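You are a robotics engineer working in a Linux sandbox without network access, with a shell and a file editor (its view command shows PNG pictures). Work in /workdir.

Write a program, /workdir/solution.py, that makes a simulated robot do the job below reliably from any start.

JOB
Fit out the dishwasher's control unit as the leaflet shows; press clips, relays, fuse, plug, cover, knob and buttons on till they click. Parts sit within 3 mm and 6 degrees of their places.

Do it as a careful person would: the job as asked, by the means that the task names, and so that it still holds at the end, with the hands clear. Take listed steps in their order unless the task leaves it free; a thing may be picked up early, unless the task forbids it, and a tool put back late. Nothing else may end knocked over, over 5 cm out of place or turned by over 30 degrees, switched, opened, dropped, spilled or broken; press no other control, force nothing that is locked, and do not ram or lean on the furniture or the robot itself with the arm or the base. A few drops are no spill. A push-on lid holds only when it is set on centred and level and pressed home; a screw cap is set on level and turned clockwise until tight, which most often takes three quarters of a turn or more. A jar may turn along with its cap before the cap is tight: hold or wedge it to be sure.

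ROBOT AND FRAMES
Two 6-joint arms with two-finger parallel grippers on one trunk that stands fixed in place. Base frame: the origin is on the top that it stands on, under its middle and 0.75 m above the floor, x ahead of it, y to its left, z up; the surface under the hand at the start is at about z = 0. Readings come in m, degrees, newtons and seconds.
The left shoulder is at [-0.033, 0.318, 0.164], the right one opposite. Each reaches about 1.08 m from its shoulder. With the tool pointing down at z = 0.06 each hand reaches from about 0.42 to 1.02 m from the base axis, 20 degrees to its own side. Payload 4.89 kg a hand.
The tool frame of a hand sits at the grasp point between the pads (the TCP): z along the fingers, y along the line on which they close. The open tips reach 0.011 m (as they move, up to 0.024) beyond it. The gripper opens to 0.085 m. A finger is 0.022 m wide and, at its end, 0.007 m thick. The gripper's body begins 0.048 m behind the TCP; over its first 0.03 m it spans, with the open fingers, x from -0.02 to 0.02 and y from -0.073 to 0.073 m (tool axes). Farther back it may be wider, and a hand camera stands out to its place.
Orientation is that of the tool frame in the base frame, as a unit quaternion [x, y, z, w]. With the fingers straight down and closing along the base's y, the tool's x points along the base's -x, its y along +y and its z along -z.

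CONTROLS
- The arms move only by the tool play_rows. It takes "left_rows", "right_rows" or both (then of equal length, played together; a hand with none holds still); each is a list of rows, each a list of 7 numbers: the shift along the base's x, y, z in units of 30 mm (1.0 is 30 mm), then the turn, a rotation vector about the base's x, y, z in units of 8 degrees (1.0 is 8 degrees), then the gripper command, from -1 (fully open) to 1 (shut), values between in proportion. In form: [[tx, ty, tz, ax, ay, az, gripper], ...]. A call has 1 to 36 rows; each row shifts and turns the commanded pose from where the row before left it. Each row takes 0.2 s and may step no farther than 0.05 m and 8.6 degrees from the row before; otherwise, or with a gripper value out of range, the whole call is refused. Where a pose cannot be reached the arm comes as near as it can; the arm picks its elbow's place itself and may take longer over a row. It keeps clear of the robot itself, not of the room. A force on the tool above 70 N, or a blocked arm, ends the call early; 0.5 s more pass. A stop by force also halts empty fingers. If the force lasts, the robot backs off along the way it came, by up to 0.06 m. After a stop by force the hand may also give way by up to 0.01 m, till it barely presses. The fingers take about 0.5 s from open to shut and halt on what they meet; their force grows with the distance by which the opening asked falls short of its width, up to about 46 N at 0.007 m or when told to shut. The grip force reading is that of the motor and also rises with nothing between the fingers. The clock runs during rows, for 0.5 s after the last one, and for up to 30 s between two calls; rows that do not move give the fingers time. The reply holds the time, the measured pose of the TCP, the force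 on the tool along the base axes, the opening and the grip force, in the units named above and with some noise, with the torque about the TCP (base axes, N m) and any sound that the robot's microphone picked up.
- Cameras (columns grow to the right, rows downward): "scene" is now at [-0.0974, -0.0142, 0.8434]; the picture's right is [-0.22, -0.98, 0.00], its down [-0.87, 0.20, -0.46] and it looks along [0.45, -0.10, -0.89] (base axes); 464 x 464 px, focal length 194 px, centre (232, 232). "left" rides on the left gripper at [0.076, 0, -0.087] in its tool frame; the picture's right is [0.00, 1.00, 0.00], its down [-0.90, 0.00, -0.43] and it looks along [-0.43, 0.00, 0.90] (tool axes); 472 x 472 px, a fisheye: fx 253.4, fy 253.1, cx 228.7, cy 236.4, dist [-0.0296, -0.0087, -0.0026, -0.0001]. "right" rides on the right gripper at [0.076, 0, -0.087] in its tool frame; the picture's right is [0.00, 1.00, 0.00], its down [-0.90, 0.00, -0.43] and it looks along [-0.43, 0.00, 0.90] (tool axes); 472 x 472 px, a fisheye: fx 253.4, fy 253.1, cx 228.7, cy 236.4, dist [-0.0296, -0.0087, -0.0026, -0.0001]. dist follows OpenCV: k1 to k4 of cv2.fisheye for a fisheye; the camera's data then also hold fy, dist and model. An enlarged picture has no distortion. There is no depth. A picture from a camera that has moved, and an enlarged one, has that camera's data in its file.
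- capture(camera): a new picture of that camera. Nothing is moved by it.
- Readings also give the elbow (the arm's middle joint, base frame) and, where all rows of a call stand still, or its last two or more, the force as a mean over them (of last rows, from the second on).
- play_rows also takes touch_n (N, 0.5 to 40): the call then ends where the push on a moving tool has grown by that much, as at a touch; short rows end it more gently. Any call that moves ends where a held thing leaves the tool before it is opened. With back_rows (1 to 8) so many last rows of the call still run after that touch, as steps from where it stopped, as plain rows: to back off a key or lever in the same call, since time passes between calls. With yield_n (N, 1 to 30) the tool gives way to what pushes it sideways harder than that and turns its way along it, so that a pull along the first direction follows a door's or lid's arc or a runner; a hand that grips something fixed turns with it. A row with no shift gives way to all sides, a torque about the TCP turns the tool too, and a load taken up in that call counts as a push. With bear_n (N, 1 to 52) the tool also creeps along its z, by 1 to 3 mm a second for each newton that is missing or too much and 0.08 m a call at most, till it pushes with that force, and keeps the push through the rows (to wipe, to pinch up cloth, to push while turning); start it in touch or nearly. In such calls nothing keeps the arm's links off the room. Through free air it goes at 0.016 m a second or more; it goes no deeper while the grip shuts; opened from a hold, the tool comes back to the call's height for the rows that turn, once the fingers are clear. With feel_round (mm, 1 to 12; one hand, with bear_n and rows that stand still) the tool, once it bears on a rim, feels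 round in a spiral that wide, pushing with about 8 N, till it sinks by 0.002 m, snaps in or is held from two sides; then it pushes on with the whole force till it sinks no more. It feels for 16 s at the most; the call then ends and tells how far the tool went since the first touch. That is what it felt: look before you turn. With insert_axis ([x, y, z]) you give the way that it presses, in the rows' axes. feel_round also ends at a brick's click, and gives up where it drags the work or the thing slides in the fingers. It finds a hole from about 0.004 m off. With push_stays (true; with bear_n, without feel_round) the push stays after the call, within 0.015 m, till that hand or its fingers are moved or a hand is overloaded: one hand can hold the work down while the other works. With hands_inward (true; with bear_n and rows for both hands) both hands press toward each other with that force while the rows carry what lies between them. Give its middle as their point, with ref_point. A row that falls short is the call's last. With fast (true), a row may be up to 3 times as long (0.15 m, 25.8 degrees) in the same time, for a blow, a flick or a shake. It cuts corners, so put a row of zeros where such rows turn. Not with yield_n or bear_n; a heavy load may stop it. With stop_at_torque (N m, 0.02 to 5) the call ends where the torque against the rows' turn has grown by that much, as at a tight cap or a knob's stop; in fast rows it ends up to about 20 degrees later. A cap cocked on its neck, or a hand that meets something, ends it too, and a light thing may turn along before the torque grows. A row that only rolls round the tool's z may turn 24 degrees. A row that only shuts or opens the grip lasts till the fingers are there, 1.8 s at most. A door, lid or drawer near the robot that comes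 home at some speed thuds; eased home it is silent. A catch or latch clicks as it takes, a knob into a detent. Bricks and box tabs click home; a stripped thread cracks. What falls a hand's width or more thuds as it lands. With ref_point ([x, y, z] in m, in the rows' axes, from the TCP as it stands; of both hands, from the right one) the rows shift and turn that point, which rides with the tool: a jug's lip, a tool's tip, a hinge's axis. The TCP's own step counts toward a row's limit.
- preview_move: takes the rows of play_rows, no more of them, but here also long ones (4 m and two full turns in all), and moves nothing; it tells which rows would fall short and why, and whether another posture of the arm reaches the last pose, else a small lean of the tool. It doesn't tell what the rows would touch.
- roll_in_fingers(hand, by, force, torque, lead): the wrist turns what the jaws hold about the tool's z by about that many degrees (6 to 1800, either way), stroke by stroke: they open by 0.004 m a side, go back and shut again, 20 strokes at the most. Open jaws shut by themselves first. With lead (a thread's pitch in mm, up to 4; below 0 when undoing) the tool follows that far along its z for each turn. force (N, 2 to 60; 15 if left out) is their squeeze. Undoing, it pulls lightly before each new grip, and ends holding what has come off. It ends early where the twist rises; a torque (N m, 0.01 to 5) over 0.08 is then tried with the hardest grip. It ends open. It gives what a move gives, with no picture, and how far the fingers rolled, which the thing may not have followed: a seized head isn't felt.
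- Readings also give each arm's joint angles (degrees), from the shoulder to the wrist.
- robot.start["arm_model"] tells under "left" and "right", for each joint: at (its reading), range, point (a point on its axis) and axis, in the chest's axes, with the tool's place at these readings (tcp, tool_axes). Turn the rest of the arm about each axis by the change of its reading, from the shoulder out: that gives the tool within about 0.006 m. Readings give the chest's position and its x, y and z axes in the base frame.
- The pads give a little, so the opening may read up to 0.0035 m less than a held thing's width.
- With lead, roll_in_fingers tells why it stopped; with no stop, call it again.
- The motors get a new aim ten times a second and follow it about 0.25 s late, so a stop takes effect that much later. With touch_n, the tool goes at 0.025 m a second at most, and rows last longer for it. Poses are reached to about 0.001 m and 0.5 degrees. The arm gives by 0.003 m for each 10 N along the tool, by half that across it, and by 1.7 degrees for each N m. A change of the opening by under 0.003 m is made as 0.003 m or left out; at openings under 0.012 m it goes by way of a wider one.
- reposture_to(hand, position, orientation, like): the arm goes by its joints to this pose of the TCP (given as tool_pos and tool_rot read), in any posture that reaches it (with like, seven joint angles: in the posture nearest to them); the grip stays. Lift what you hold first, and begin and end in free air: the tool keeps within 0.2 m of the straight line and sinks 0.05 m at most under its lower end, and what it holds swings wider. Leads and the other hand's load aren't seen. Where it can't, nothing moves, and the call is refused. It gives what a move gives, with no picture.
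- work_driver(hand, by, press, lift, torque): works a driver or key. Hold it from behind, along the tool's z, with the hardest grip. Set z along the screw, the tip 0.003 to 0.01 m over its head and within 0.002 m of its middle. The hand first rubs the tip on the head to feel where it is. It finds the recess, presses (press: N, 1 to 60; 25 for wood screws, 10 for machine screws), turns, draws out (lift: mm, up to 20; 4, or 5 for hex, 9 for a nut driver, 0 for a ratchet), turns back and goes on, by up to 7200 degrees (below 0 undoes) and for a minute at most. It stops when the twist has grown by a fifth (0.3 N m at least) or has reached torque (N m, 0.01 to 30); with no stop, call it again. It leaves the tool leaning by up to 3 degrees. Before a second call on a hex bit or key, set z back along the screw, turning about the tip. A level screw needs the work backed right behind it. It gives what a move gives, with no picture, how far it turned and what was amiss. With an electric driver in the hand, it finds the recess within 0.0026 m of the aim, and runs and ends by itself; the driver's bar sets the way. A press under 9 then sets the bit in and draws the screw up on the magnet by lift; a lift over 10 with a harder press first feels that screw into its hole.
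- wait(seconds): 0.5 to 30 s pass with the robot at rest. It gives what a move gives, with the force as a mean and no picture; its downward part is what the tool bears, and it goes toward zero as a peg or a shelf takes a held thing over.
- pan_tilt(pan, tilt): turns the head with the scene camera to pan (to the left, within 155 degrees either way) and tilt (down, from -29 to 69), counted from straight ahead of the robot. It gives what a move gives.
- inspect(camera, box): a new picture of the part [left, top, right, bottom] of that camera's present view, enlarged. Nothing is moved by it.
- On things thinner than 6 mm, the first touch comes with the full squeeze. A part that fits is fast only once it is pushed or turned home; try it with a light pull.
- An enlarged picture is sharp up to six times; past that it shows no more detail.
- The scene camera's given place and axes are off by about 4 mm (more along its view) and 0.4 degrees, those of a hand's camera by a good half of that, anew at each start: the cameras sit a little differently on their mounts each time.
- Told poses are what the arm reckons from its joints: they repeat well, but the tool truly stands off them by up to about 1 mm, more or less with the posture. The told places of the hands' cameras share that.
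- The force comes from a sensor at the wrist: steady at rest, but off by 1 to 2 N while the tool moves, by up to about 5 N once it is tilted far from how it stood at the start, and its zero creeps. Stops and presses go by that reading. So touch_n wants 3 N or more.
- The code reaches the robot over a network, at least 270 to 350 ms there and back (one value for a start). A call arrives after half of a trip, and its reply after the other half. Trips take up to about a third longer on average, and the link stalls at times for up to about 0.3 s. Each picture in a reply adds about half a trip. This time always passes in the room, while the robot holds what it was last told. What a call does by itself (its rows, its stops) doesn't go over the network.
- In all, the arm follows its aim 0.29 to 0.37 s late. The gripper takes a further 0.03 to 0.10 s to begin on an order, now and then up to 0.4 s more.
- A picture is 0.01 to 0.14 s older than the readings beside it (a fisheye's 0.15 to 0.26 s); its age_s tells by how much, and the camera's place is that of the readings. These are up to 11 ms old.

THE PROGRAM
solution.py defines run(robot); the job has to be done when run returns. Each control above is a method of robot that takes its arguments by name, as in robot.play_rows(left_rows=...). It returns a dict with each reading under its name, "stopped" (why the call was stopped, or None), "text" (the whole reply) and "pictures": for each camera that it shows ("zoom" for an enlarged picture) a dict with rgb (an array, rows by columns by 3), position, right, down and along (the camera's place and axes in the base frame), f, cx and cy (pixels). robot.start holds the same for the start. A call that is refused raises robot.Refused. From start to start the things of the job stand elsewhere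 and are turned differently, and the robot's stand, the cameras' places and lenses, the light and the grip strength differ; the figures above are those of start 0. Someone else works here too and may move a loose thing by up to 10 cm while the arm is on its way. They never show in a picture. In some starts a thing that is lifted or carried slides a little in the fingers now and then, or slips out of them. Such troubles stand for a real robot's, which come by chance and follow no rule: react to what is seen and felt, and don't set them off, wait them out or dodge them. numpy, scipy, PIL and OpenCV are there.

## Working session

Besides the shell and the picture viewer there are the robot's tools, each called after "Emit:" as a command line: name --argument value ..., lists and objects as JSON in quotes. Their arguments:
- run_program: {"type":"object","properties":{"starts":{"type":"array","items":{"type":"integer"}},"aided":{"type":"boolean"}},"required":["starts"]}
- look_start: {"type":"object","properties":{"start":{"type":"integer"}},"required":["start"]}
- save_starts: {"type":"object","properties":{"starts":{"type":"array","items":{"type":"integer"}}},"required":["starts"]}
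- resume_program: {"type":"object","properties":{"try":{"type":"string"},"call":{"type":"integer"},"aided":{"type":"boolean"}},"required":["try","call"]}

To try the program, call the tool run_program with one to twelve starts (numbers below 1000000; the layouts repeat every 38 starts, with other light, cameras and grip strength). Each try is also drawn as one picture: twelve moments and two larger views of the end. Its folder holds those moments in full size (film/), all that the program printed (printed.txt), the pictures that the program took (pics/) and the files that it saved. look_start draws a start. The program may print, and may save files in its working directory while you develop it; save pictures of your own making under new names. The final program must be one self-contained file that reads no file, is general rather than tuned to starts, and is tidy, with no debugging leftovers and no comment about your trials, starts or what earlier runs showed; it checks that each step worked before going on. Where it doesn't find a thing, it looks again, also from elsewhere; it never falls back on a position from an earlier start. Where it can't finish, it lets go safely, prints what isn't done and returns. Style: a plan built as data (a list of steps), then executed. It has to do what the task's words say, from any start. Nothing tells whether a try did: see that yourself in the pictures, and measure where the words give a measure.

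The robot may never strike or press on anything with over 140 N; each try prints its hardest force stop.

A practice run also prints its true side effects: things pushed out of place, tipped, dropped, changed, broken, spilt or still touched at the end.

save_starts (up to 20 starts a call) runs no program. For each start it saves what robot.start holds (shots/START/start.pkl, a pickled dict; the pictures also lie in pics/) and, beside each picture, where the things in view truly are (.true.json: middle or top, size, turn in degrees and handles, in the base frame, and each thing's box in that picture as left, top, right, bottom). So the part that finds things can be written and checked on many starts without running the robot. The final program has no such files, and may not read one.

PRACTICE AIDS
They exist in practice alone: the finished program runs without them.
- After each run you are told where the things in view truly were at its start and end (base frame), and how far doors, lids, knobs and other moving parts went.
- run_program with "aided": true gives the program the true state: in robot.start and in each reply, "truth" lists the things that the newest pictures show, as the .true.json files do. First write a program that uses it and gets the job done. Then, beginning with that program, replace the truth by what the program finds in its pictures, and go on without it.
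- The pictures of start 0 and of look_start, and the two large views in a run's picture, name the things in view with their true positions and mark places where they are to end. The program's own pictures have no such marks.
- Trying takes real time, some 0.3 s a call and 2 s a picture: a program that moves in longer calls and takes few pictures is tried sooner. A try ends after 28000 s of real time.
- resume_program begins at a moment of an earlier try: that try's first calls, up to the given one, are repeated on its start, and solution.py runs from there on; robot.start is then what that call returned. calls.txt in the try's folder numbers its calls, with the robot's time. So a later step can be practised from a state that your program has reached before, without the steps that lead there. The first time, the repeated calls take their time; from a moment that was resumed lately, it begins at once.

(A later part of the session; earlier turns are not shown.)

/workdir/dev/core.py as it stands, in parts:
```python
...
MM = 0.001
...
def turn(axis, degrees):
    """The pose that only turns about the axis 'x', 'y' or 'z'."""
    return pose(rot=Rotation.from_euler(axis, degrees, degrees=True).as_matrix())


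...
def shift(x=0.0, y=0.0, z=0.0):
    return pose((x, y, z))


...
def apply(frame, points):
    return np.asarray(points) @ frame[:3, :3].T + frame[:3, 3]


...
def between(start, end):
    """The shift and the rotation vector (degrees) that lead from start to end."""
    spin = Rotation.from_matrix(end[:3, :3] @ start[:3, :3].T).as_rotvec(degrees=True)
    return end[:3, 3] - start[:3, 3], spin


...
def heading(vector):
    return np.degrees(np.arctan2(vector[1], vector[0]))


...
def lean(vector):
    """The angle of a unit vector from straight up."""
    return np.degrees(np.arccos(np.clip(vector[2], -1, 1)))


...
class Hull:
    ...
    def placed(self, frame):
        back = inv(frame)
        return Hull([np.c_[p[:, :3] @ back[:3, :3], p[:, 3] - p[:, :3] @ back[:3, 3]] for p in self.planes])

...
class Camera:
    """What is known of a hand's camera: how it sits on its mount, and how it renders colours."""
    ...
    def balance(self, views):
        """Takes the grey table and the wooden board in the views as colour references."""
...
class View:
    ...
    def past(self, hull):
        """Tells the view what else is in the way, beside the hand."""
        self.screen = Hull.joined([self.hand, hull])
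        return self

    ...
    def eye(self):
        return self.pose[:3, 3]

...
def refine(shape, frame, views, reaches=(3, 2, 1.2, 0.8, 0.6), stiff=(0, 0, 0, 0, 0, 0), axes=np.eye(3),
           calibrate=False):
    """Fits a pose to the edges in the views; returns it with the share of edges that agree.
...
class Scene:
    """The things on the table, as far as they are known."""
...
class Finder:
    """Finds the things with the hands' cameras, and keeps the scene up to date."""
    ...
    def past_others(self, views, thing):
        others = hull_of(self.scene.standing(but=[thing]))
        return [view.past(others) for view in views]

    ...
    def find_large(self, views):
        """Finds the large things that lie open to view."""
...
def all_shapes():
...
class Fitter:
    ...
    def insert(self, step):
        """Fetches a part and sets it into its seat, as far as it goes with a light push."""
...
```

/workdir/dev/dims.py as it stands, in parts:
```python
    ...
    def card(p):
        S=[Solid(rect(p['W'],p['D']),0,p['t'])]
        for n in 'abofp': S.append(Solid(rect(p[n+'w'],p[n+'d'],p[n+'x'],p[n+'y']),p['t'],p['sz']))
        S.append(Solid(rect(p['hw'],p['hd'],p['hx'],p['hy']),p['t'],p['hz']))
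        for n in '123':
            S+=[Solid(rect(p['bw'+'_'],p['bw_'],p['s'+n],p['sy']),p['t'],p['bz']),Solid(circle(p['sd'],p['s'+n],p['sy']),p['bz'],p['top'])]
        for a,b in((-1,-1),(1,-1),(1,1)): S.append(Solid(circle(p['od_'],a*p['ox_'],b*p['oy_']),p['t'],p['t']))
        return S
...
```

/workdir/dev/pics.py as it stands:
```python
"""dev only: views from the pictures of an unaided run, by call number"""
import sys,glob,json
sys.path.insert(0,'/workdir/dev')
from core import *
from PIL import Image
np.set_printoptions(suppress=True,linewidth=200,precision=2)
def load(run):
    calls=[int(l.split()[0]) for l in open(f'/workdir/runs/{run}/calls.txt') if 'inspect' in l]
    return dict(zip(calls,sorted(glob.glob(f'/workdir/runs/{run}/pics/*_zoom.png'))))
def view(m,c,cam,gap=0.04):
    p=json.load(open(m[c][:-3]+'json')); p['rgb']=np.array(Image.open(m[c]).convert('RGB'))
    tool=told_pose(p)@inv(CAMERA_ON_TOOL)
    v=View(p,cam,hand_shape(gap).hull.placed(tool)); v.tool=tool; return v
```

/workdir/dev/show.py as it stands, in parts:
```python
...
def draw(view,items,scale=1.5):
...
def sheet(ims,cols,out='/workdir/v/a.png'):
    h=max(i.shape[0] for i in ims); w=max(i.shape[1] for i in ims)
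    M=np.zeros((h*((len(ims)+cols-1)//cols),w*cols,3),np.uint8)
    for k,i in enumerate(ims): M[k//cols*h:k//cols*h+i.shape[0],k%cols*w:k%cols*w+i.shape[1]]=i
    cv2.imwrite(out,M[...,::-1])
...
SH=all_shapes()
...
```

```bash
cd /workdir && mkdir -p v && cat > /tmp/a.py <<'E'
import sys; sys.path.insert(0,'/workdir/dev')
from pics import *
from show import draw,sheet
m=load('037_start178'); R,L=Camera(),Camera(); SH=all_shapes()
def at(sh,mid,yaw): 
    f=turn('z',yaw); f[:3,3]=np.array(mid)-f[:3,:3]@sh.middle; return f
cov=SH['cover']; card=SH['card']; H=SH['housing']
f,a=refine(cov,at(cov,[.268,-.325,.036],-90),[view(m,c,R,.085) for c in (49,52,55,58,61,64)],(6,5,4,3,2,1.5,1,.8,.6),calibrate=True)
print('cover',apply(f,cov.middle)*1e3,a,R.mount_error[:3,3]*1e3,between(np.eye(4),R.mount_error)[1])
f,a=refine(card,at(card,[.221,.144,.044],-160),[view(m,c,L,.085) for c in (23,32,35,38,41,44)],(6,5,4,3,2,1.5,1,.8,.6),calibrate=True)
print('card',apply(f,card.middle)*1e3,a,L.mount_error[:3,3]*1e3,between(np.eye(4),L.mount_error)[1])
vs=[view(m,c,R,.02) for c in (211,214)]
ims=[]
for x in (.260,.262,.264,.266,.268,.270,.272):
  for reaches in ((6,4,3,2,1.2,.8,.6),(2,1.2,.8,.6)):
    f,a=refine(H,at(H,[x,-.071,.028],-90),vs,reaches)
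    print(x,len(reaches),apply(f,H.middle)*1e3,round(heading(f[:3,0]),1),round(lean(f[:3,2]),1),round(a,2))
    if x==.268: ims+=[draw(v,[(H,f)]) for v in vs]
sheet(ims,2)
E
python /tmp/a.py; grep -n "def at_rest" -A22 src/e_search.py
```

```text
cover [ 274.84 -326.69   35.49] 0.21531149253936033 [-1.06  2.71  2.63] [ 0.02 -0.23 -0.24]
card [221.44 143.82  43.14] 0.7201296135277799 [-0.43 -4.3   2.1 ] [0.06 0.15 0.18]
0.26 7 [261.58 -71.39  28.92] -89.9 1.1 0.48
0.26 4 [260.67 -70.8   26.56] -89.9 0.7 0.42
0.262 7 [264.45 -71.25  30.58] -90.0 3.0 0.54
0.262 4 [261.7  -70.85  28.42] -90.0 1.1 0.48
0.264 7 [267.19 -71.24  27.06] -90.0 0.3 0.76
0.264 4 [263.8  -70.89  27.11] -90.0 2.4 0.53
0.266 7 [267.19 -71.24  27.07] -90.0 0.3 0.76
0.266 4 [267.16 -71.01  26.82] -89.9 0.4 0.76
0.268 7 [267.19 -71.24  27.06] -90.0 0.3 0.76
0.268 4 [267.3  -71.24  27.48] -90.0 0.3 0.74
0.27 7 [268.72 -71.27  26.88] -90.1 0.5 0.53
0.27 4 [269.65 -70.87  27.08] -90.0 2.0 0.52
0.272 7 [268.81 -71.27  26.9 ] -90.1 0.7 0.53
0.272 4 [272.86 -70.9   26.79] -90.1 0.5 0.49
176:def at_rest(shape, frame, views, ground):
177-    """The nearest pose in which a part rests on a face, on the ground, unless the views speak against it."""
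178-    up, middle = frame[2, :3], apply(frame, shape.middle)[None]
179-    face = face_up(shape, up)
180-    rot = Rotation.align_vectors([Z], [frame[:3, :3] @ face])[0].as_matrix() @ frame[:3, :3]
181-    level = frames_of(shape, rot[None], middle)[0]
182-    gap = apply(level, shape.corners)[:, 2].min() - ground.heights(middle)[0]
183-    touches = abs(gap) < 3.2 * MM
184-    level, agree = refine(shape, shift(z=-gap * touches) @ level, views, (1.6, 1.2, 0.8, 0.6), (0, 0, touches, 1, 1, 0))
185-    return level if up @ face > 0.98 and agree > refine(shape, frame, views, (1.2, 0.8, 0.6))[1] - 0.07 else frame
```

View /workdir/v/a.png

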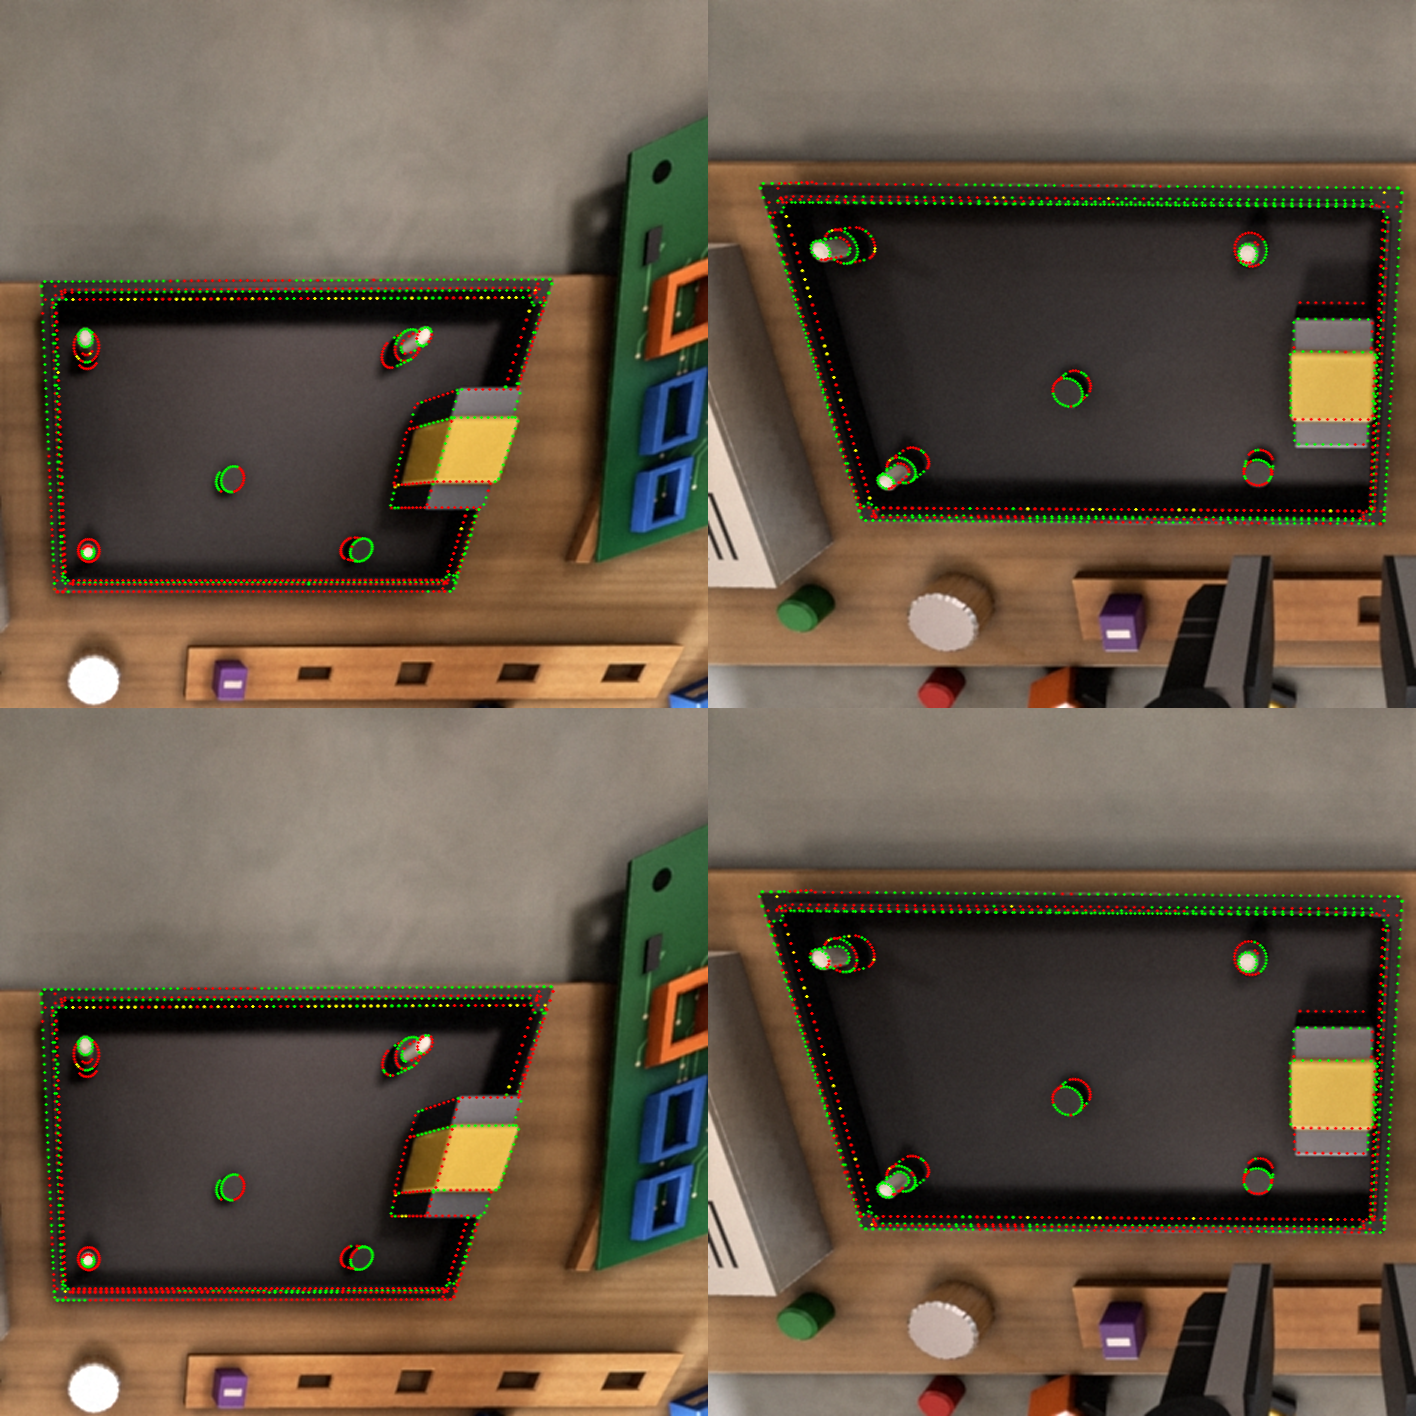

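```bash
cd /workdir && cat > /tmp/a.py <<'E'
import sys; sys.path.insert(0,'/workdir/dev')
from pics import *
from show import draw,sheet
m=load('037_start178'); R,L=Camera(),Camera(); SH=all_shapes()
def at(sh,mid,yaw): 
    f=turn('z',yaw); f[:3,3]=np.array(mid)-f[:3,:3]@sh.middle; return f
cov=SH['cover']; card=SH['card']; H=SH['housing']
cs=(49,52,55,58,61,64)
ims=[]
for c in cs:
    v=view(m,c,R,.085); ims.append(draw(v,[(cov,at(cov,[.268,-.325,.036],-90))],1.0))
sheet(ims,3)
for x in (.259,.262,.265,.268,.272):
    R=Camera()
    f,a=refine(cov,at(cov,[x,-.325,.036],-90),[view(m,c,R,.085) for c in cs],(6,5,4,3,2,1.5,1,.8,.6),calibrate=True)
    print('cover',x,apply(f,cov.middle)*1e3,a,R.mount_error[:3,3]*1e3,between(np.eye(4),R.mount_error)[1])
E
python /tmp/a.py
```

```text
cover 0.259 [ 260.01 -326.21   34.92] 0.10565763705463282 [-0.66  0.09  3.51] [-0.14 -0.06  0.33]
cover 0.262 [ 259.98 -325.99   35.86] 0.10284271008637737 [-0.57  0.09  4.43] [-0.02 -0.    0.29]
cover 0.265 [ 274.82 -326.65   35.52] 0.2148604644138001 [-1.09  2.71  2.58] [ 0.03 -0.22 -0.26]
cover 0.268 [ 274.84 -326.69   35.49] 0.21531149253936033 [-1.06  2.71  2.63] [ 0.02 -0.23 -0.24]
cover 0.272 [ 274.84 -326.76   35.49] 0.21570546427369747 [-1.07  2.7   2.63] [ 0.02 -0.23 -0.24]
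```

View /workdir/v/a.png

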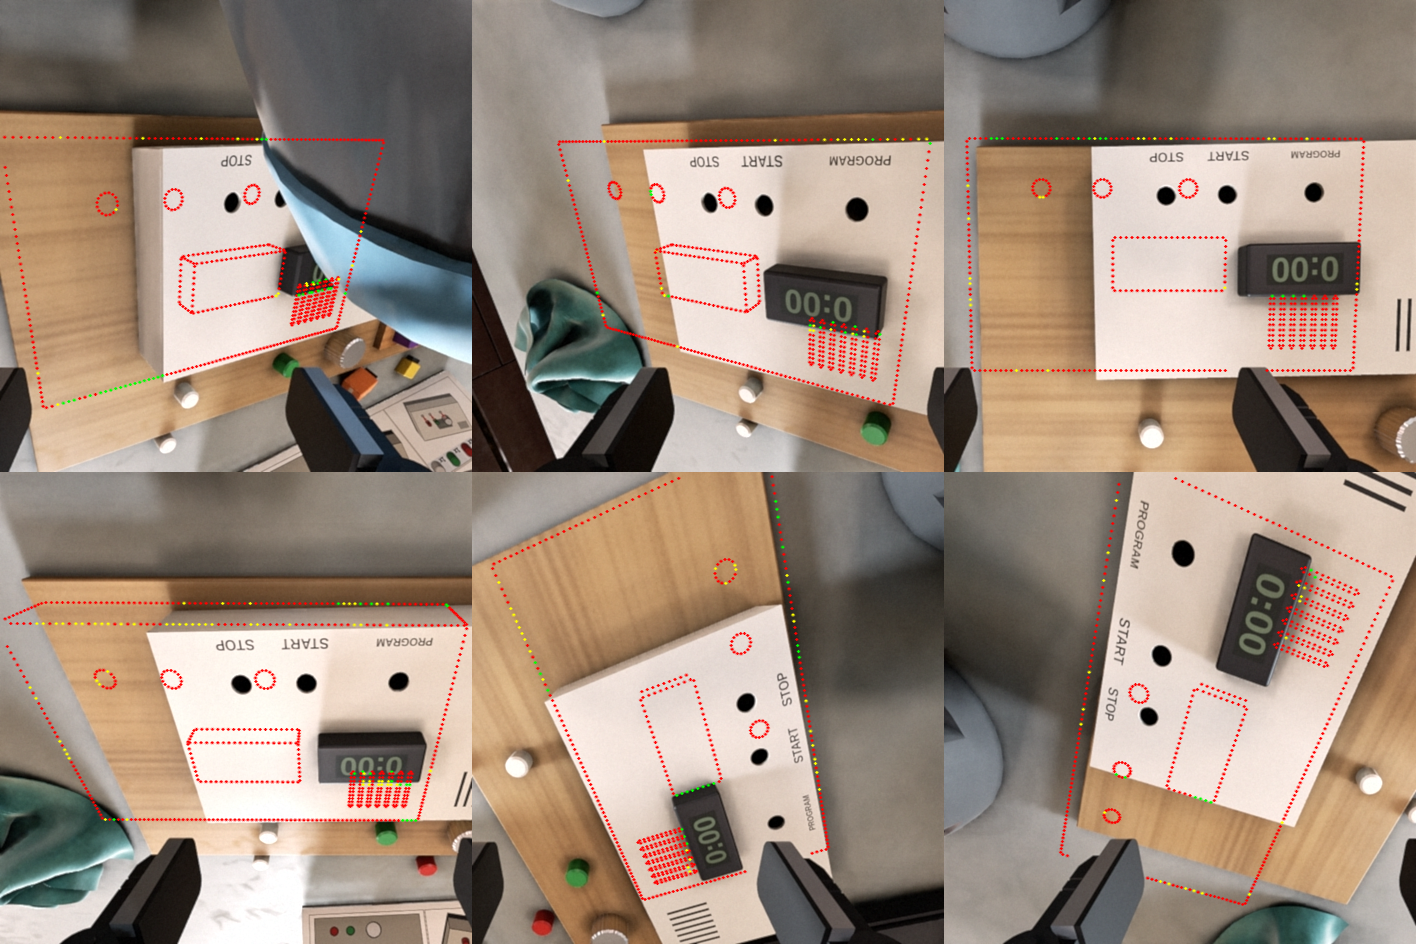

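```bash
cd /workdir
grep -h '# calib' runs/*/trace.txt | awk '{print $3,$4}' | sort -k1,1 -k2,2n | awk '{a[$1]=a[$1]" "$2} END{for(k in a)print k,a[k]}' | cut -c1-900
grep -H '# calib' runs/*/trace.txt | awk '$4<0.56' | cut -c1-140
cat > /tmp/a.py <<'E'
import sys; sys.path.insert(0,'/workdir/dev')
from pics import *
m=load('037_start178'); R=Camera(); SH=all_shapes()
def at(sh,mid,yaw): 
    f=turn('z',yaw); f[:3,3]=np.array(mid)-f[:3,:3]@sh.middle; return f
cov=SH['cover']; H=SH['housing']; cs=(49,52,55,58,61,64)
best=None
for y in (-.25,-.255,-.26,-.265):
    R=Camera()
    f,a=refine(cov,at(cov,[.274,y,.036],-90),[view(m,c,R,.085) for c in cs],(6,5,4,3,2,1.5,1,.8,.6),calibrate=True)
    print('cover',apply(f,cov.middle)*1e3,round(a,2),R.mount_error[:3,3]*1e3,between(np.eye(4),R.mount_error)[1])
    if best is None or a>best[0]: best=a,R
for name,cam in (('uncal',Camera()),('cal',best[1])):
    f,a=refine(H,at(H,[.268,-.071,.028],-90),[view(m,c,cam,.02) for c in (211,214)],(6,4,3,2,1.2,.8,.6))
    print(name,apply(f,H.middle)*1e3,round(a,2))
E
python /tmp/a.py
```

```text
left  0.61 0.64 0.65 0.66 0.68 0.69 0.7 0.7 0.71 0.71 0.72 0.73 0.73 0.73 0.75 0.76 0.76 0.76 0.76 0.77 0.77 0.77 0.77 0.77 0.77 0.77 0.78 0.78 0.79 0.79 0.79 0.79 0.8 0.81 0.81 0.81 0.81 0.81 0.83 0.83 0.83 0.84
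right  0.75 0.76 0.77 0.77 0.78 0.78 0.78 0.79 0.79 0.79 0.79 0.79 0.79 0.79 0.8 0.8 0.81 0.81 0.81 0.82 0.82 0.83 0.83 0.83 0.83 0.83 0.84 0.84 0.84 0.85 0.85 0.85 0.85 0.85 0.85 0.85 0.87 0.88 0.88 0.88 0.88 0.88
cover [ 273.47 -256.91   35.2 ] 0.71 [-1.05  3.26  2.69] [ 0.14 -0.26 -0.13]
cover [ 273.47 -256.92   35.18] 0.71 [-1.01  3.22  2.69] [ 0.13 -0.27 -0.13]
cover [ 273.47 -256.91   35.18] 0.71 [-1.02  3.22  2.7 ] [ 0.13 -0.27 -0.13]
cover [ 271.08 -265.88   34.17] 0.32 [-1.79  2.89  1.5 ] [ 0.65  0.1  -0.75]
uncal [265.07 -68.82  28.07] 0.48
cal [267.19 -71.22  27.17] 0.76
```

```bash
cd /workdir && cat > dev/begin_replay.py <<'E'
"""dev only: per-view agreement of the calibrations of unaided runs"""
import sys; sys.path.insert(0,'/workdir/dev')
from pics import *
for run in sys.argv[1:]:
    m=load(run); cs=list(m); R,L=Camera(),Camera()
    views=[view(m,c,R if i<4 else L,.085) for i,c in enumerate(cs[:8])]
    R.balance(views[:4]); L.balance(views[4:])
    sc=Scene(all_shapes()); F=Finder(sc,[]); F.find_large(views)
    for k in (8,14):
        left=np.mean([view(m,c,L).tool[1,3] for c in cs[k:k+6]])>-.1
        cam,t=(L,sc['card']) if left else (R,sc['cover'])
        vs=F.past_others([view(m,c,cam,.085) for c in cs[k:k+6]],t)
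        f,a=refine(t.shape,t.frame,vs,(6,5,4,3,2,1.5,1,.8,.6),calibrate=True)
        print(run,t.name,round(a,2),np.array([refine(t.shape,f,[v],(0.8,0.6))[1] for v in vs]),cam.mount_error[:3,3]*1e3,flush=True)
E
cd dev && (python begin_replay.py 037_start{154,155,157,158,161} > /tmp/o1 2>&1 & python begin_replay.py 037_start{164,168,172,178,187} > /tmp/o2 2>&1; wait); cat /tmp/o1 /tmp/o2
```

```text
037_start154 card 0.79 [0.82 0.81 0.78 0.77 0.76 0.83] [ 1.28 -0.34 -0.12]
037_start154 cover 0.87 [0.83 0.9  0.93 0.74 0.95 0.95] [1.34 1.42 1.31]
037_start155 card 0.7 [0.73 0.54 0.77 0.73 0.78 0.74] [ 0.48  0.83 -4.54]
037_start155 cover 0.7 [0.69 0.8  0.84 0.46 0.83 0.78] [0.97 2.97 4.15]
037_start157 card 0.77 [0.76 0.73 0.8  0.75 0.84 0.76] [-1.19  0.03  0.78]
037_start157 cover 0.84 [0.84 0.9  0.94 0.74 0.96 0.93] [ 1.67 -0.04  1.12]
037_start158 card 0.8 [0.79 0.78 0.84 0.84 0.77 0.  ] [-2.72 -0.98 -0.35]
037_start158 cover 0.67 [0.84 0.92 0.62 0.83 0.   0.  ] [-4.06  2.11 -4.33]
037_start161 card 0.77 [0.84 0.59 0.81 0.83 0.76 0.82] [-1.29 -0.66  2.92]
037_start161 cover 0.79 [0.66 0.81 0.87 0.84 0.83 0.78] [ 0.6   2.04 -1.13]
037_start164 card 0.62 [0.7  0.23 0.73 0.74 0.7  0.73] [-0.52  0.42  6.06]
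037_start164 cover 0.88 [0.83 0.9  0.93 0.76 0.95 0.93] [2.57 2.11 2.22]
037_start168 card 0.71 [0.64 0.75 0.76 0.73 0.72 0.  ] [ 0.68 -0.6   0.74]
037_start168 cover 0.85 [0.84 0.92 0.77 0.92 0.83 0.  ] [-1.1   1.41 -4.81]
037_start172 card 0.82 [0.84 0.84 0.81 0.86 0.81 0.82] [ 0.5  -0.36 -2.96]
037_start172 cover 0.85 [0.82 0.89 0.9  0.69 0.94 0.92] [ 0.05  3.45 -2.84]
037_start178 card 0.72 [0.82 0.53 0.75 0.8  0.72 0.76] [-0.43 -4.3   2.1 ]
037_start178 cover 0.16 [0.07 0.23 0.27 0.22 0.25 0.03] [ 2.26 -0.43  1.68]
037_start187 card 0.71 [0.7  0.74 0.71 0.72 0.75 0.  ] [-0.46 -0.49 -5.92]
037_start187 cover 0.78 [0.86 0.89 0.42 0.9  0.88 0.  ] [1.15 2.29 2.53]
```

```bash
cd /workdir && cat > /tmp/a.py <<'E'
import sys,time; sys.path.insert(0,'/workdir/dev')
from pics import *
m=load('037_start178'); R=Camera(); SH=all_shapes()
def at(sh,mid,yaw): 
    f=turn('z',yaw); f[:3,3]=np.array(mid)-f[:3,:3]@sh.middle; return f
cov=SH['cover']; H=SH['housing']; card=SH['card']; cs=(49,52,55,58,61,64)
refine(cov,at(cov,[.274,-.256,.036],-90),[view(m,c,R,.085) for c in cs],(6,5,4,3,2,1.5,1,.8,.6),calibrate=True)
RE=(6,4,3,2,1.2,.8,.6)
def multi(sh,f,vs):
    fit=refine(sh,f,vs,RE)
    fits=[fit]+[refine(sh,fit[0]@shift(*np.array(a)*MM),vs,RE[2:]) for a in ((3,0),(-3,0),(0,3),(0,-3))]
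    return max(fits,key=lambda t:t[1])
fc,a=refine(card,at(card,[.264,-.086,.063],-90),[view(m,c,R,.02) for c in (254,257)],RE); print('card',apply(fc,card.middle)*1e3,a)
rng=np.random.default_rng(0)
for name,vs in (('open',[view(m,c,R,.02) for c in (211,214)]),('card on top',[view(m,c,R,.02).past(card.hull.placed(fc)) for c in (248,251)])):
    E=[];t=time.process_time()
    for k in range(25):
        f0=at(H,np.array([.268,-.071,.028])+rng.normal(0,1,3)*[.003,.003,.001],-90+rng.normal())
        r=[refine(H,f0,vs,RE),multi(H,f0,vs)]
        E.append([np.linalg.norm((apply(f,H.middle)*1e3-[267.2,-71.2,0])[:2]) for f,a in r]+[a for f,a in r])
    E=np.array(E); print(name,(time.process_time()-t)/25); print(np.sort(E,0).T)
E
python /tmp/a.py
```

```text
card [264.52 -87.13  62.56] 0.7672673129116188
open 1.2702537500799997
[[0.02 0.02 0.02 0.02 0.02 0.02 0.02 0.02 0.02 0.02 0.02 0.02 0.02 0.02 0.02 0.02 0.03 0.07 0.09 0.39 1.25 1.3  3.2  4.62 5.56]
 [0.02 0.02 0.03 0.03 0.07 0.15 0.16 0.16 0.16 0.17 0.17 0.17 0.17 0.18 0.18 0.18 0.19 0.2  0.21 0.21 0.21 0.39 0.77 0.9  1.01]
 [0.41 0.46 0.46 0.49 0.51 0.62 0.67 0.76 0.76 0.76 0.76 0.76 0.76 0.76 0.76 0.76 0.76 0.76 0.76 0.76 0.76 0.76 0.76 0.76 0.77]
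 [0.62 0.65 0.66 0.67 0.76 0.76 0.76 0.76 0.76 0.76 0.76 0.76 0.76 0.77 0.77 0.77 0.77 0.77 0.77 0.77 0.77 0.77 0.77 0.77 0.77]]
card on top 1.2959989564
[[0.28 0.28 0.3  0.33 0.39 0.42 0.48 0.5  0.51 0.52 0.53 0.53 0.54 0.94 0.96 1.06 1.25 2.34 2.49 2.75 3.15 3.96 4.82 5.36 5.6 ]
 [0.28 0.31 0.33 0.41 0.42 0.48 0.5  0.51 0.52 0.53 0.53 0.53 0.54 0.54 0.55 0.55 0.69 0.96 1.06 1.14 1.62 2.46 2.49 3.15 8.53]
 [0.41 0.41 0.46 0.5  0.5  0.52 0.53 0.55 0.56 0.61 0.61 0.63 0.65 0.65 0.65 0.66 0.66 0.66 0.67 0.68 0.7  0.7  0.71 0.73 0.74]
 [0.52 0.53 0.53 0.55 0.56 0.56 0.59 0.65 0.65 0.65 0.66 0.66 0.66 0.67 0.68 0.68 0.68 0.7  0.72 0.73 0.73 0.73 0.73 0.74 0.74]]
```

```bash
cd /workdir && python - <<'E'
s=open('/tmp/a.py').read()
a=s.index('def multi'); b=s.index('fc,a=')
s=s[:a]+'''def multi(sh,f,vs):
    fits=[refine(sh,f@shift(*np.array(a)*MM),vs,RE) for a in ((0,0),(4,0),(-4,0),(0,4),(0,-4))]
    return max(fits,key=lambda t:t[1])
def multi2(sh,f,vs):
    fits=[refine(sh,f@shift(*np.array(a)*MM),vs,RE) for a in ((0,0),(3,3),(-3,-3),(-2,6),(2,-6))]
    return max(fits,key=lambda t:t[1])
'''+s[b:]
s=s.replace("r=[refine(H,f0,vs,RE),multi(H,f0,vs)]","r=[multi(H,f0,vs),multi2(H,f0,vs)]")
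open('/tmp/b.py','w').write(s)
E
python /tmp/b.py
```

```text
card [264.52 -87.13  62.56] 0.7672673129116188
open 3.40400347224
[[0.02 0.02 0.02 0.02 0.02 0.02 0.02 0.02 0.02 0.02 0.02 0.02 0.02 0.02 0.02 0.02 0.02 0.02 0.02 0.02 0.02 0.03 0.03 0.07 0.32]
 [0.02 0.02 0.02 0.02 0.02 0.02 0.02 0.02 0.02 0.02 0.02 0.02 0.02 0.02 0.02 0.02 0.02 0.02 0.02 0.02 0.03 0.07 0.07 0.18 0.42]
 [0.71 0.76 0.76 0.76 0.76 0.76 0.76 0.76 0.76 0.76 0.76 0.76 0.76 0.76 0.76 0.76 0.76 0.76 0.76 0.76 0.76 0.76 0.76 0.76 0.77]
 [0.67 0.76 0.76 0.76 0.76 0.76 0.76 0.76 0.76 0.76 0.76 0.76 0.76 0.76 0.76 0.76 0.76 0.76 0.76 0.76 0.76 0.76 0.76 0.77 0.77]]
card on top 3.38559939064
[[0.3  0.33 0.36 0.42 0.42 0.44 0.45 0.46 0.46 0.46 0.47 0.47 0.47 0.51 0.52 0.53 0.53 0.54 0.99 0.99 1.   1.13 1.49 2.03 2.76]
 [0.28 0.28 0.28 0.28 0.28 0.29 0.29 0.29 0.3  0.39 0.42 0.46 0.46 0.47 0.48 0.48 0.5  0.51 0.52 0.53 0.53 0.54 2.93 5.85 6.7 ]
 [0.52 0.54 0.64 0.65 0.65 0.65 0.65 0.66 0.66 0.66 0.66 0.67 0.68 0.71 0.72 0.73 0.73 0.73 0.73 0.73 0.73 0.73 0.73 0.74 0.74]
 [0.54 0.61 0.63 0.63 0.65 0.65 0.65 0.66 0.66 0.67 0.68 0.68 0.68 0.68 0.68 0.68 0.7  0.7  0.71 0.73 0.73 0.73 0.73 0.74 0.74]]
```

```bash
cd /workdir && sed -n 95,243p src/j_planner.py; cat dev/dry.py
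```

```text
                     for aside in ((0,) if needless else (0, 5, -5, 7.5, -7.5))]
            found += [(grip, new_up) for grip in grips if grip]
    return sorted(found, key=lambda pair: pair[0].cost)


def set_down(shape, up, spot, angle):
    """The pose of a part that rests on a spot with a direction of its own pointing up."""
    rot = turn('z', angle)[:3, :3] @ Rotation.align_vectors([Z], [up])[0].as_matrix()
    return pose(spot - (rot @ shape.middle) * [1, 1, 0] - Z * (shape.corners @ up).min(), rot)


def count_near(marks, hand, tool, distance, angle):
    """How many of the marks, pairs of a hand and a pose, are near this one."""
    return sum(other is hand and np.linalg.norm(mark[:3, 3] - tool[:3, 3]) < distance and apart(mark, tool)[1] < angle
               for other, mark in marks)


class Planner:
    """Chooses hands, grips and places for which there is room. It would rather not try the same thing twice."""

    def __init__(self, scene, hands):
        self.scene, self.hands = scene, hands
        self.tried, self.refused = [], []

    def tries(self, hand, tool):
        return count_near(self.tried, hand, tool, 4 * MM, 6)

    def chosen(self, move):
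        self.tried += [(move.hand, frame @ move.grip.pose) for frame in (move.thing.frame, move.target)]
        return move

    def ease(self, hand, thing, tool, opening, wary=False):
        """The room for a hand that comes down to a pose; it may come much closer to the board and the table."""
        floor = [self.scene.board, self.scene.table]
        others = [other for other in self.scene.obstacles(floor, wary)
                  if other.root is not thing and other not in floor]
        least = 4 * room_for(hand_shape(opening), tool, floor)
        for height in (0, 0.012, 0.03, HOVER):
            if least > 0:
                least = min(least, hand.room(shift(z=height) @ tool, opening, others, margin=6))
        return least

    def opening(self, hand, thing, frame, grip, need):
        """How wide the hand can open to take a thing with so much room to spare; None if not enough."""
        for extra in (14 * MM, 7 * MM):
            if self.ease(hand, thing, frame @ grip.pose, grip.width + extra) > need:
                return grip.width + extra
        return None

    def is_refused(self, hand, tool):
        return count_near(self.refused, hand, tool, 0.02, 12) > 0

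    def can_do(self, hand, *tools):
        """Whether the robot itself says that the hand gets down to these poses, one after the other."""
        if any(self.is_refused(hand, tool) for tool in tools):
            return False
        way = []
        hand.make_way()
        for low in tools:
            high = shift(z=0.1) @ low
            across = hand.sweep(way[-1] if way else hand.tool, high)
            way += (across or [])[::-3][::-1] + [low, high]
            if across is None or not hand.reaches(way):
                self.refused.append((hand, low))
                return False
        return True

    def direct(self, thing, targets):
        """A move that brings an upright thing to one of the targets, pairs of a pose and a cost; or None."""
        if lean(thing.frame[:3, 2]) > 35:
            return None
        self.refused, eases = [], {}
        holds = [(3 * hand.reluctance(thing.middle) + grip.cost + self.tries(hand, thing.frame @ grip.pose), hand, grip)
                 for hand in self.hands for grip in top_grips(thing)]
        options = sorted(itertools.product(holds, targets), key=lambda option: option[0][0] + option[1][1])
        opening = functools.cache(lambda hand, grip, need: self.opening(hand, thing, thing.frame, grip, need))
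        for need, ((_, hand, grip), (target, _)) in itertools.product((2.5 * MM, 1.0 * MM), options):
            if opening(hand, grip, need) is None:
                continue
            tool = target @ grip.pose
            key = (hand, np.rint(np.append(tool, grip.width) / MM).astype(int).tobytes())
            if key not in eases:
                eases[key] = self.ease(hand, thing, tool, grip.width + RELEASE)
            if eases[key] > need and self.can_do(hand, thing.frame @ grip.pose, tool):
                return self.chosen(Move(hand, thing, grip, opening(hand, grip, need), target))
        return None

    def poke(self, thing):
        """A hand, and the pose in a thing's frame at which its shut fingers touch the middle of its top."""
        self.refused = []
        top = shift(*apply(thing.frame, Z * thing.shape.corners[:, 2].max())) @ turn('z', heading(thing.frame[:3, 0]))
        top = top @ DOWN @ shift(z=-tip_reach(0))
        for hand in sorted(self.hands, key=lambda hand: hand.reluctance(thing.middle)):
            tools = sorted((top @ turn('z', angle) for angle in range(0, 360, 30)),
                           key=lambda tool: apart(tool, hand.tool)[1])
            for need, tool in itertools.product((3.5 * MM, MM), tools):
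                if self.ease(hand, thing, tool, 0) > need and self.can_do(hand, tool):
                    return hand, inv(thing.frame) @ tool
        raise Trouble(f'no hand can press on the {thing.name}')

    def shifting(self, thing):
        """A move that shifts a large part, rather along the board than across it, off the housing's place."""
        board, targets = self.scene.board, []
        others = self.scene.standing(but=[thing, board]) + [self.scene.kept_free]
        for along, across in itertools.product(np.arange(-0.16, 0.17, 0.02), (0, -0.025, 0.025, -0.05, 0.05)):
            target = shift(*board.frame[:3, :2] @ [along, across]) @ thing.frame
            points = apply(target, thing.shape.probes)
            target = shift(z=np.max(hull_of([board]).heights(points) - points[:, 2])) @ target
            if room_for(thing.shape, target, others) > 0.012:
                targets.append((target, 10 * abs(along) + 30 * abs(across)))
        return self.direct(thing, targets)

    def staging(self, thing):
        """A move that sets a small part down on a free spot: upright, or else so that it can be tipped next."""
        self.refused, spots = [], self.scene.free_spots(but=[thing])
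        hands = sorted(self.hands, key=lambda hand: hand.reluctance(thing.middle))
        for upright in (True, False):
            grips = [(grip, up) for grip, up in tipping_grips(thing.shape, thing.frame, upright)
                     if self.clears_table(thing, grip, up)]
            for need, hand in itertools.product((4 * MM, 1.5 * MM), hands):
                ranked = sorted(grips, key=lambda pair: pair[0].cost + self.tries(hand, thing.frame @ pair[0].pose))
                for grip, up in ranked:
                    opening = self.opening(hand, thing, thing.frame, grip, need)
                    if opening is None or not self.can_do(hand, thing.frame @ grip.pose):
                        continue
                    for target in itertools.islice(self.places(hand, thing, grip, up, spots), 4):
                        if self.can_do(hand, thing.frame @ grip.pose, target @ grip.pose):
                            return self.chosen(Move(hand, thing, grip, opening, target))
        return None

    def clears_table(self, thing, grip, up):
        tool = set_down(thing.shape, up, Z * 0, 0) @ grip.pose
        return room_for(hand_shape(grip.width), tool, [self.scene.table]) > 1.5 * MM

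    def places(self, hand, thing, grip, up, spots):
        """The poses on free spots at which the hand can set a part down, the nearest and least turned first."""
        targets = [(0.02 * rank + np.linalg.norm(spot - thing.middle) / 2, set_down(thing.shape, up, spot, angle))
                   for rank, spot in enumerate(spots) for angle in range(0, 360, 30)]
        for _, target in sorted(targets, key=lambda pair: pair[0] + apart(thing.frame, pair[1])[1] / 1000
                                + self.tries(hand, pair[1] @ grip.pose)):
            tool = target @ grip.pose
            if self.is_refused(hand, tool) or self.ease(hand, thing, tool, grip.width + 14 * MM, wary=True) < 5 * MM:
                continue
            if up[2] > 0.9 or self.can_be_tipped(hand, thing, target):
                yield target

    def can_be_tipped(self, hand, thing, frame):
        grips = (grip for grip, up in tipping_grips(thing.shape, frame, True) if self.clears_table(thing, grip, up))
        return any(self.opening(hand, thing, frame, grip, 5 * MM) for grip in itertools.islice(grips, 12))
"""dry run of the planning on true layouts, no physics"""
import sys,pickle,time; sys.path.insert(0,'/workdir/dev')
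import core
from core import *
np.set_printoptions(suppress=True,linewidth=200,precision=2)
T=pickle.load(open('/workdir/truth.pkl','rb'))
S0=pickle.load(open('/workdir/shots/0/start.pkl','rb'))
class Fake:
    class Refused(Exception): pass
    def __init__(s): s.start=S0
    def preview_move(s,**k): return {'every row is in reach':1}
NAMES={'board':'parts board','leaflet':'leaflet','housing':'housing','card':'circuit card','cover':'cover','first clip':'clip','second clip':'clip','first blue relay':'blue relay','second blue relay':'blue relay','orange relay':'orange','fuse':'fuse','plug':'plug','knob':'knob','green button':'green button','red button':'red button'}
def frame_of(name,shape,t,board,rng):
    c=np.array(t['centre'],float); yaw=turn('z',t['yaw']); tilt=t.get('tilt',0)
    if name=='board': return shift(c[0],c[1],0)@yaw
    if name=='leaflet': return shift(c[0],c[1],0)@yaw
    if tilt==0: cands=[yaw]
    elif shape.tumbles and not shape.is_round and 60<tilt<120:
        cands=[yaw@turn('y',p)@turn('x',s*tilt) for s in (1,-1) for p in range(-24,25,3)]
    else: cands=[turn('z',a)@turn('x',tilt)@turn('z',-a)@yaw for a in range(0,360,5)]
    fr=frames_of(shape,np.array([f[:3,:3] for f in cands]),np.tile(c,(len(cands),1)))
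    def cost(f):
        z=apply(f,shape.corners)[:,2]
        return abs(np.ptp(z)-np.ptp(t['foot_top_z']))*(0 if shape.is_round else .5)+max(0,-room_for(shape,f,board))+rng.random()*1e-4
    return min(fr,key=cost)
def setup(k,seed=0,noise=1.0):
    rng=np.random.default_rng(k+100*seed); F=Fitter(Fake()); sc=F.scene; left=list(T[k]); 
    for name,key in NAMES.items():
        t=next((t for t in left if key in t['name']),None)
        if t is None: t=next(t for t in T[0] if key in t['name'])
        else: left.remove(t)
        sc[name].local=frame_of(name,sc[name].shape,t,[sc.board,sc.table] if name!='board' else None,rng)
    F.log=[]; F.travel=0
    def examine(t):
        if not t.examined and not t.shape.tumbles: t.seen_at(shift(*rng.normal(size=2)*.3*MM*noise,0)@t.frame)
        if t.shape.is_round: t.seen_at(t.frame@turn('z',heading(sc.board.frame[:3,0]@t.frame[:3,:3])))
        t.examined=True; return True
    F.finder.examine=examine; F.finder.confirm=lambda *a,**k:None; F.finder.follow_load=lambda *a:None; F.finder.survey=lambda *a:None
    for h in F.hands:
        def mk(h):
            def play(poses,**o):
                h.tool=poses[-1]; j=h.chain.solve(h.tool,margin=0)
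                if j is not None: h.joints=j
                h.gap=h.opening if h.opening>0 or not h.want else h.want
                if 'bear_n' in o and o['bear_n']>15: h.clicked=True
            h.play=play; h.want=0; h.view=lambda *a,**k:None
            take=h.take; lower=h.lower; let=h.let_go
            def tk(t,g):
                h.want=g.width; F.log.append(f'{h.side[0]}:{t.name.split()[0][:3]}{t.name.split()[-1][:1]}'); take(t,g)
            def lg(o):
                h.want=0; t=h.load; let(o); f=t.frame
                if t.shape.tumbles and apply(f,t.shape.corners)[:,2].min()<0.012:
                    up=face_up(t.shape,f[2,:3]); rot=Rotation.align_vectors([Z],[f[:3,:3]@up])[0].as_matrix()@f[:3,:3]
                    g=frames_of(t.shape,rot[None],t.middle[None])[0]; t.local=shift(z=apply(f,t.shape.corners)[:,2].min()-apply(g,t.shape.corners)[:,2].min())@g
            def lw(goal,beyond=0,force=5): play([goal]); return 0
            h.take=tk; h.lower=lw; h.let_go=lg
        mk(h)
    return F
def shove(F,t,rng):
    sc=F.scene; others=[o for o in sc.obstacles([t]) if o is not sc.board and o is not sc.table]
    for _ in range(50):
        a=rng.uniform(0,6.3); m=t.middle+rng.uniform(.04,.1)*np.array([np.cos(a),np.sin(a),0]); f=t.frame
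        up=face_up(t.shape,f[2,:3]); rot=Rotation.align_vectors([Z],[f[:3,:3]@up])[0].as_matrix()@f[:3,:3]
        if t.shape.tumbles and rng.random()<.3: rs=resting_turns(t.shape,30); rot=rs[rng.integers(len(rs))][:3,:3]
        g=frames_of(t.shape,(turn('z',rng.uniform(-25,25))[:3,:3]@rot)[None],m[None])[0]
        g=shift(z=hull_of([sc.board]).heights(m[None])[0]-apply(g,t.shape.corners)[:,2].min())@g
        if room_for(t.shape,g,others)>3*MM and room_for(t.shape,g,[sc.board])>-.1*MM and m[0]>.13:
            t.local=g; t.examined=False; return
def dry(k,seed=0,verbose=False):
    F=setup(k,seed); msgs=[]; core.print=lambda *a:msgs.append(' '.join(map(str,a))); t=time.process_time(); core.ATTEMPTS=3
    rng=np.random.default_rng(k+1000*seed)
    for st in PLAN:
        if seed and rng.random()<0.5: shove(F,F.scene[st.part],rng)
        if not F.carry_out(st): break
    else: st=None
    print(k,'OK ' if st is None else 'FAIL',len(F.log),'%.0fs'%(time.process_time()-t),' '.join(F.log[-40:]) if verbose else '',dict(Counter(msgs)) or '',flush=True)
    return F
if __name__=='__main__':
    for k in eval(sys.argv[1]): dry(k,int(sys.argv[2]) if len(sys.argv)>2 else 0,len(sys.argv)>3)
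```

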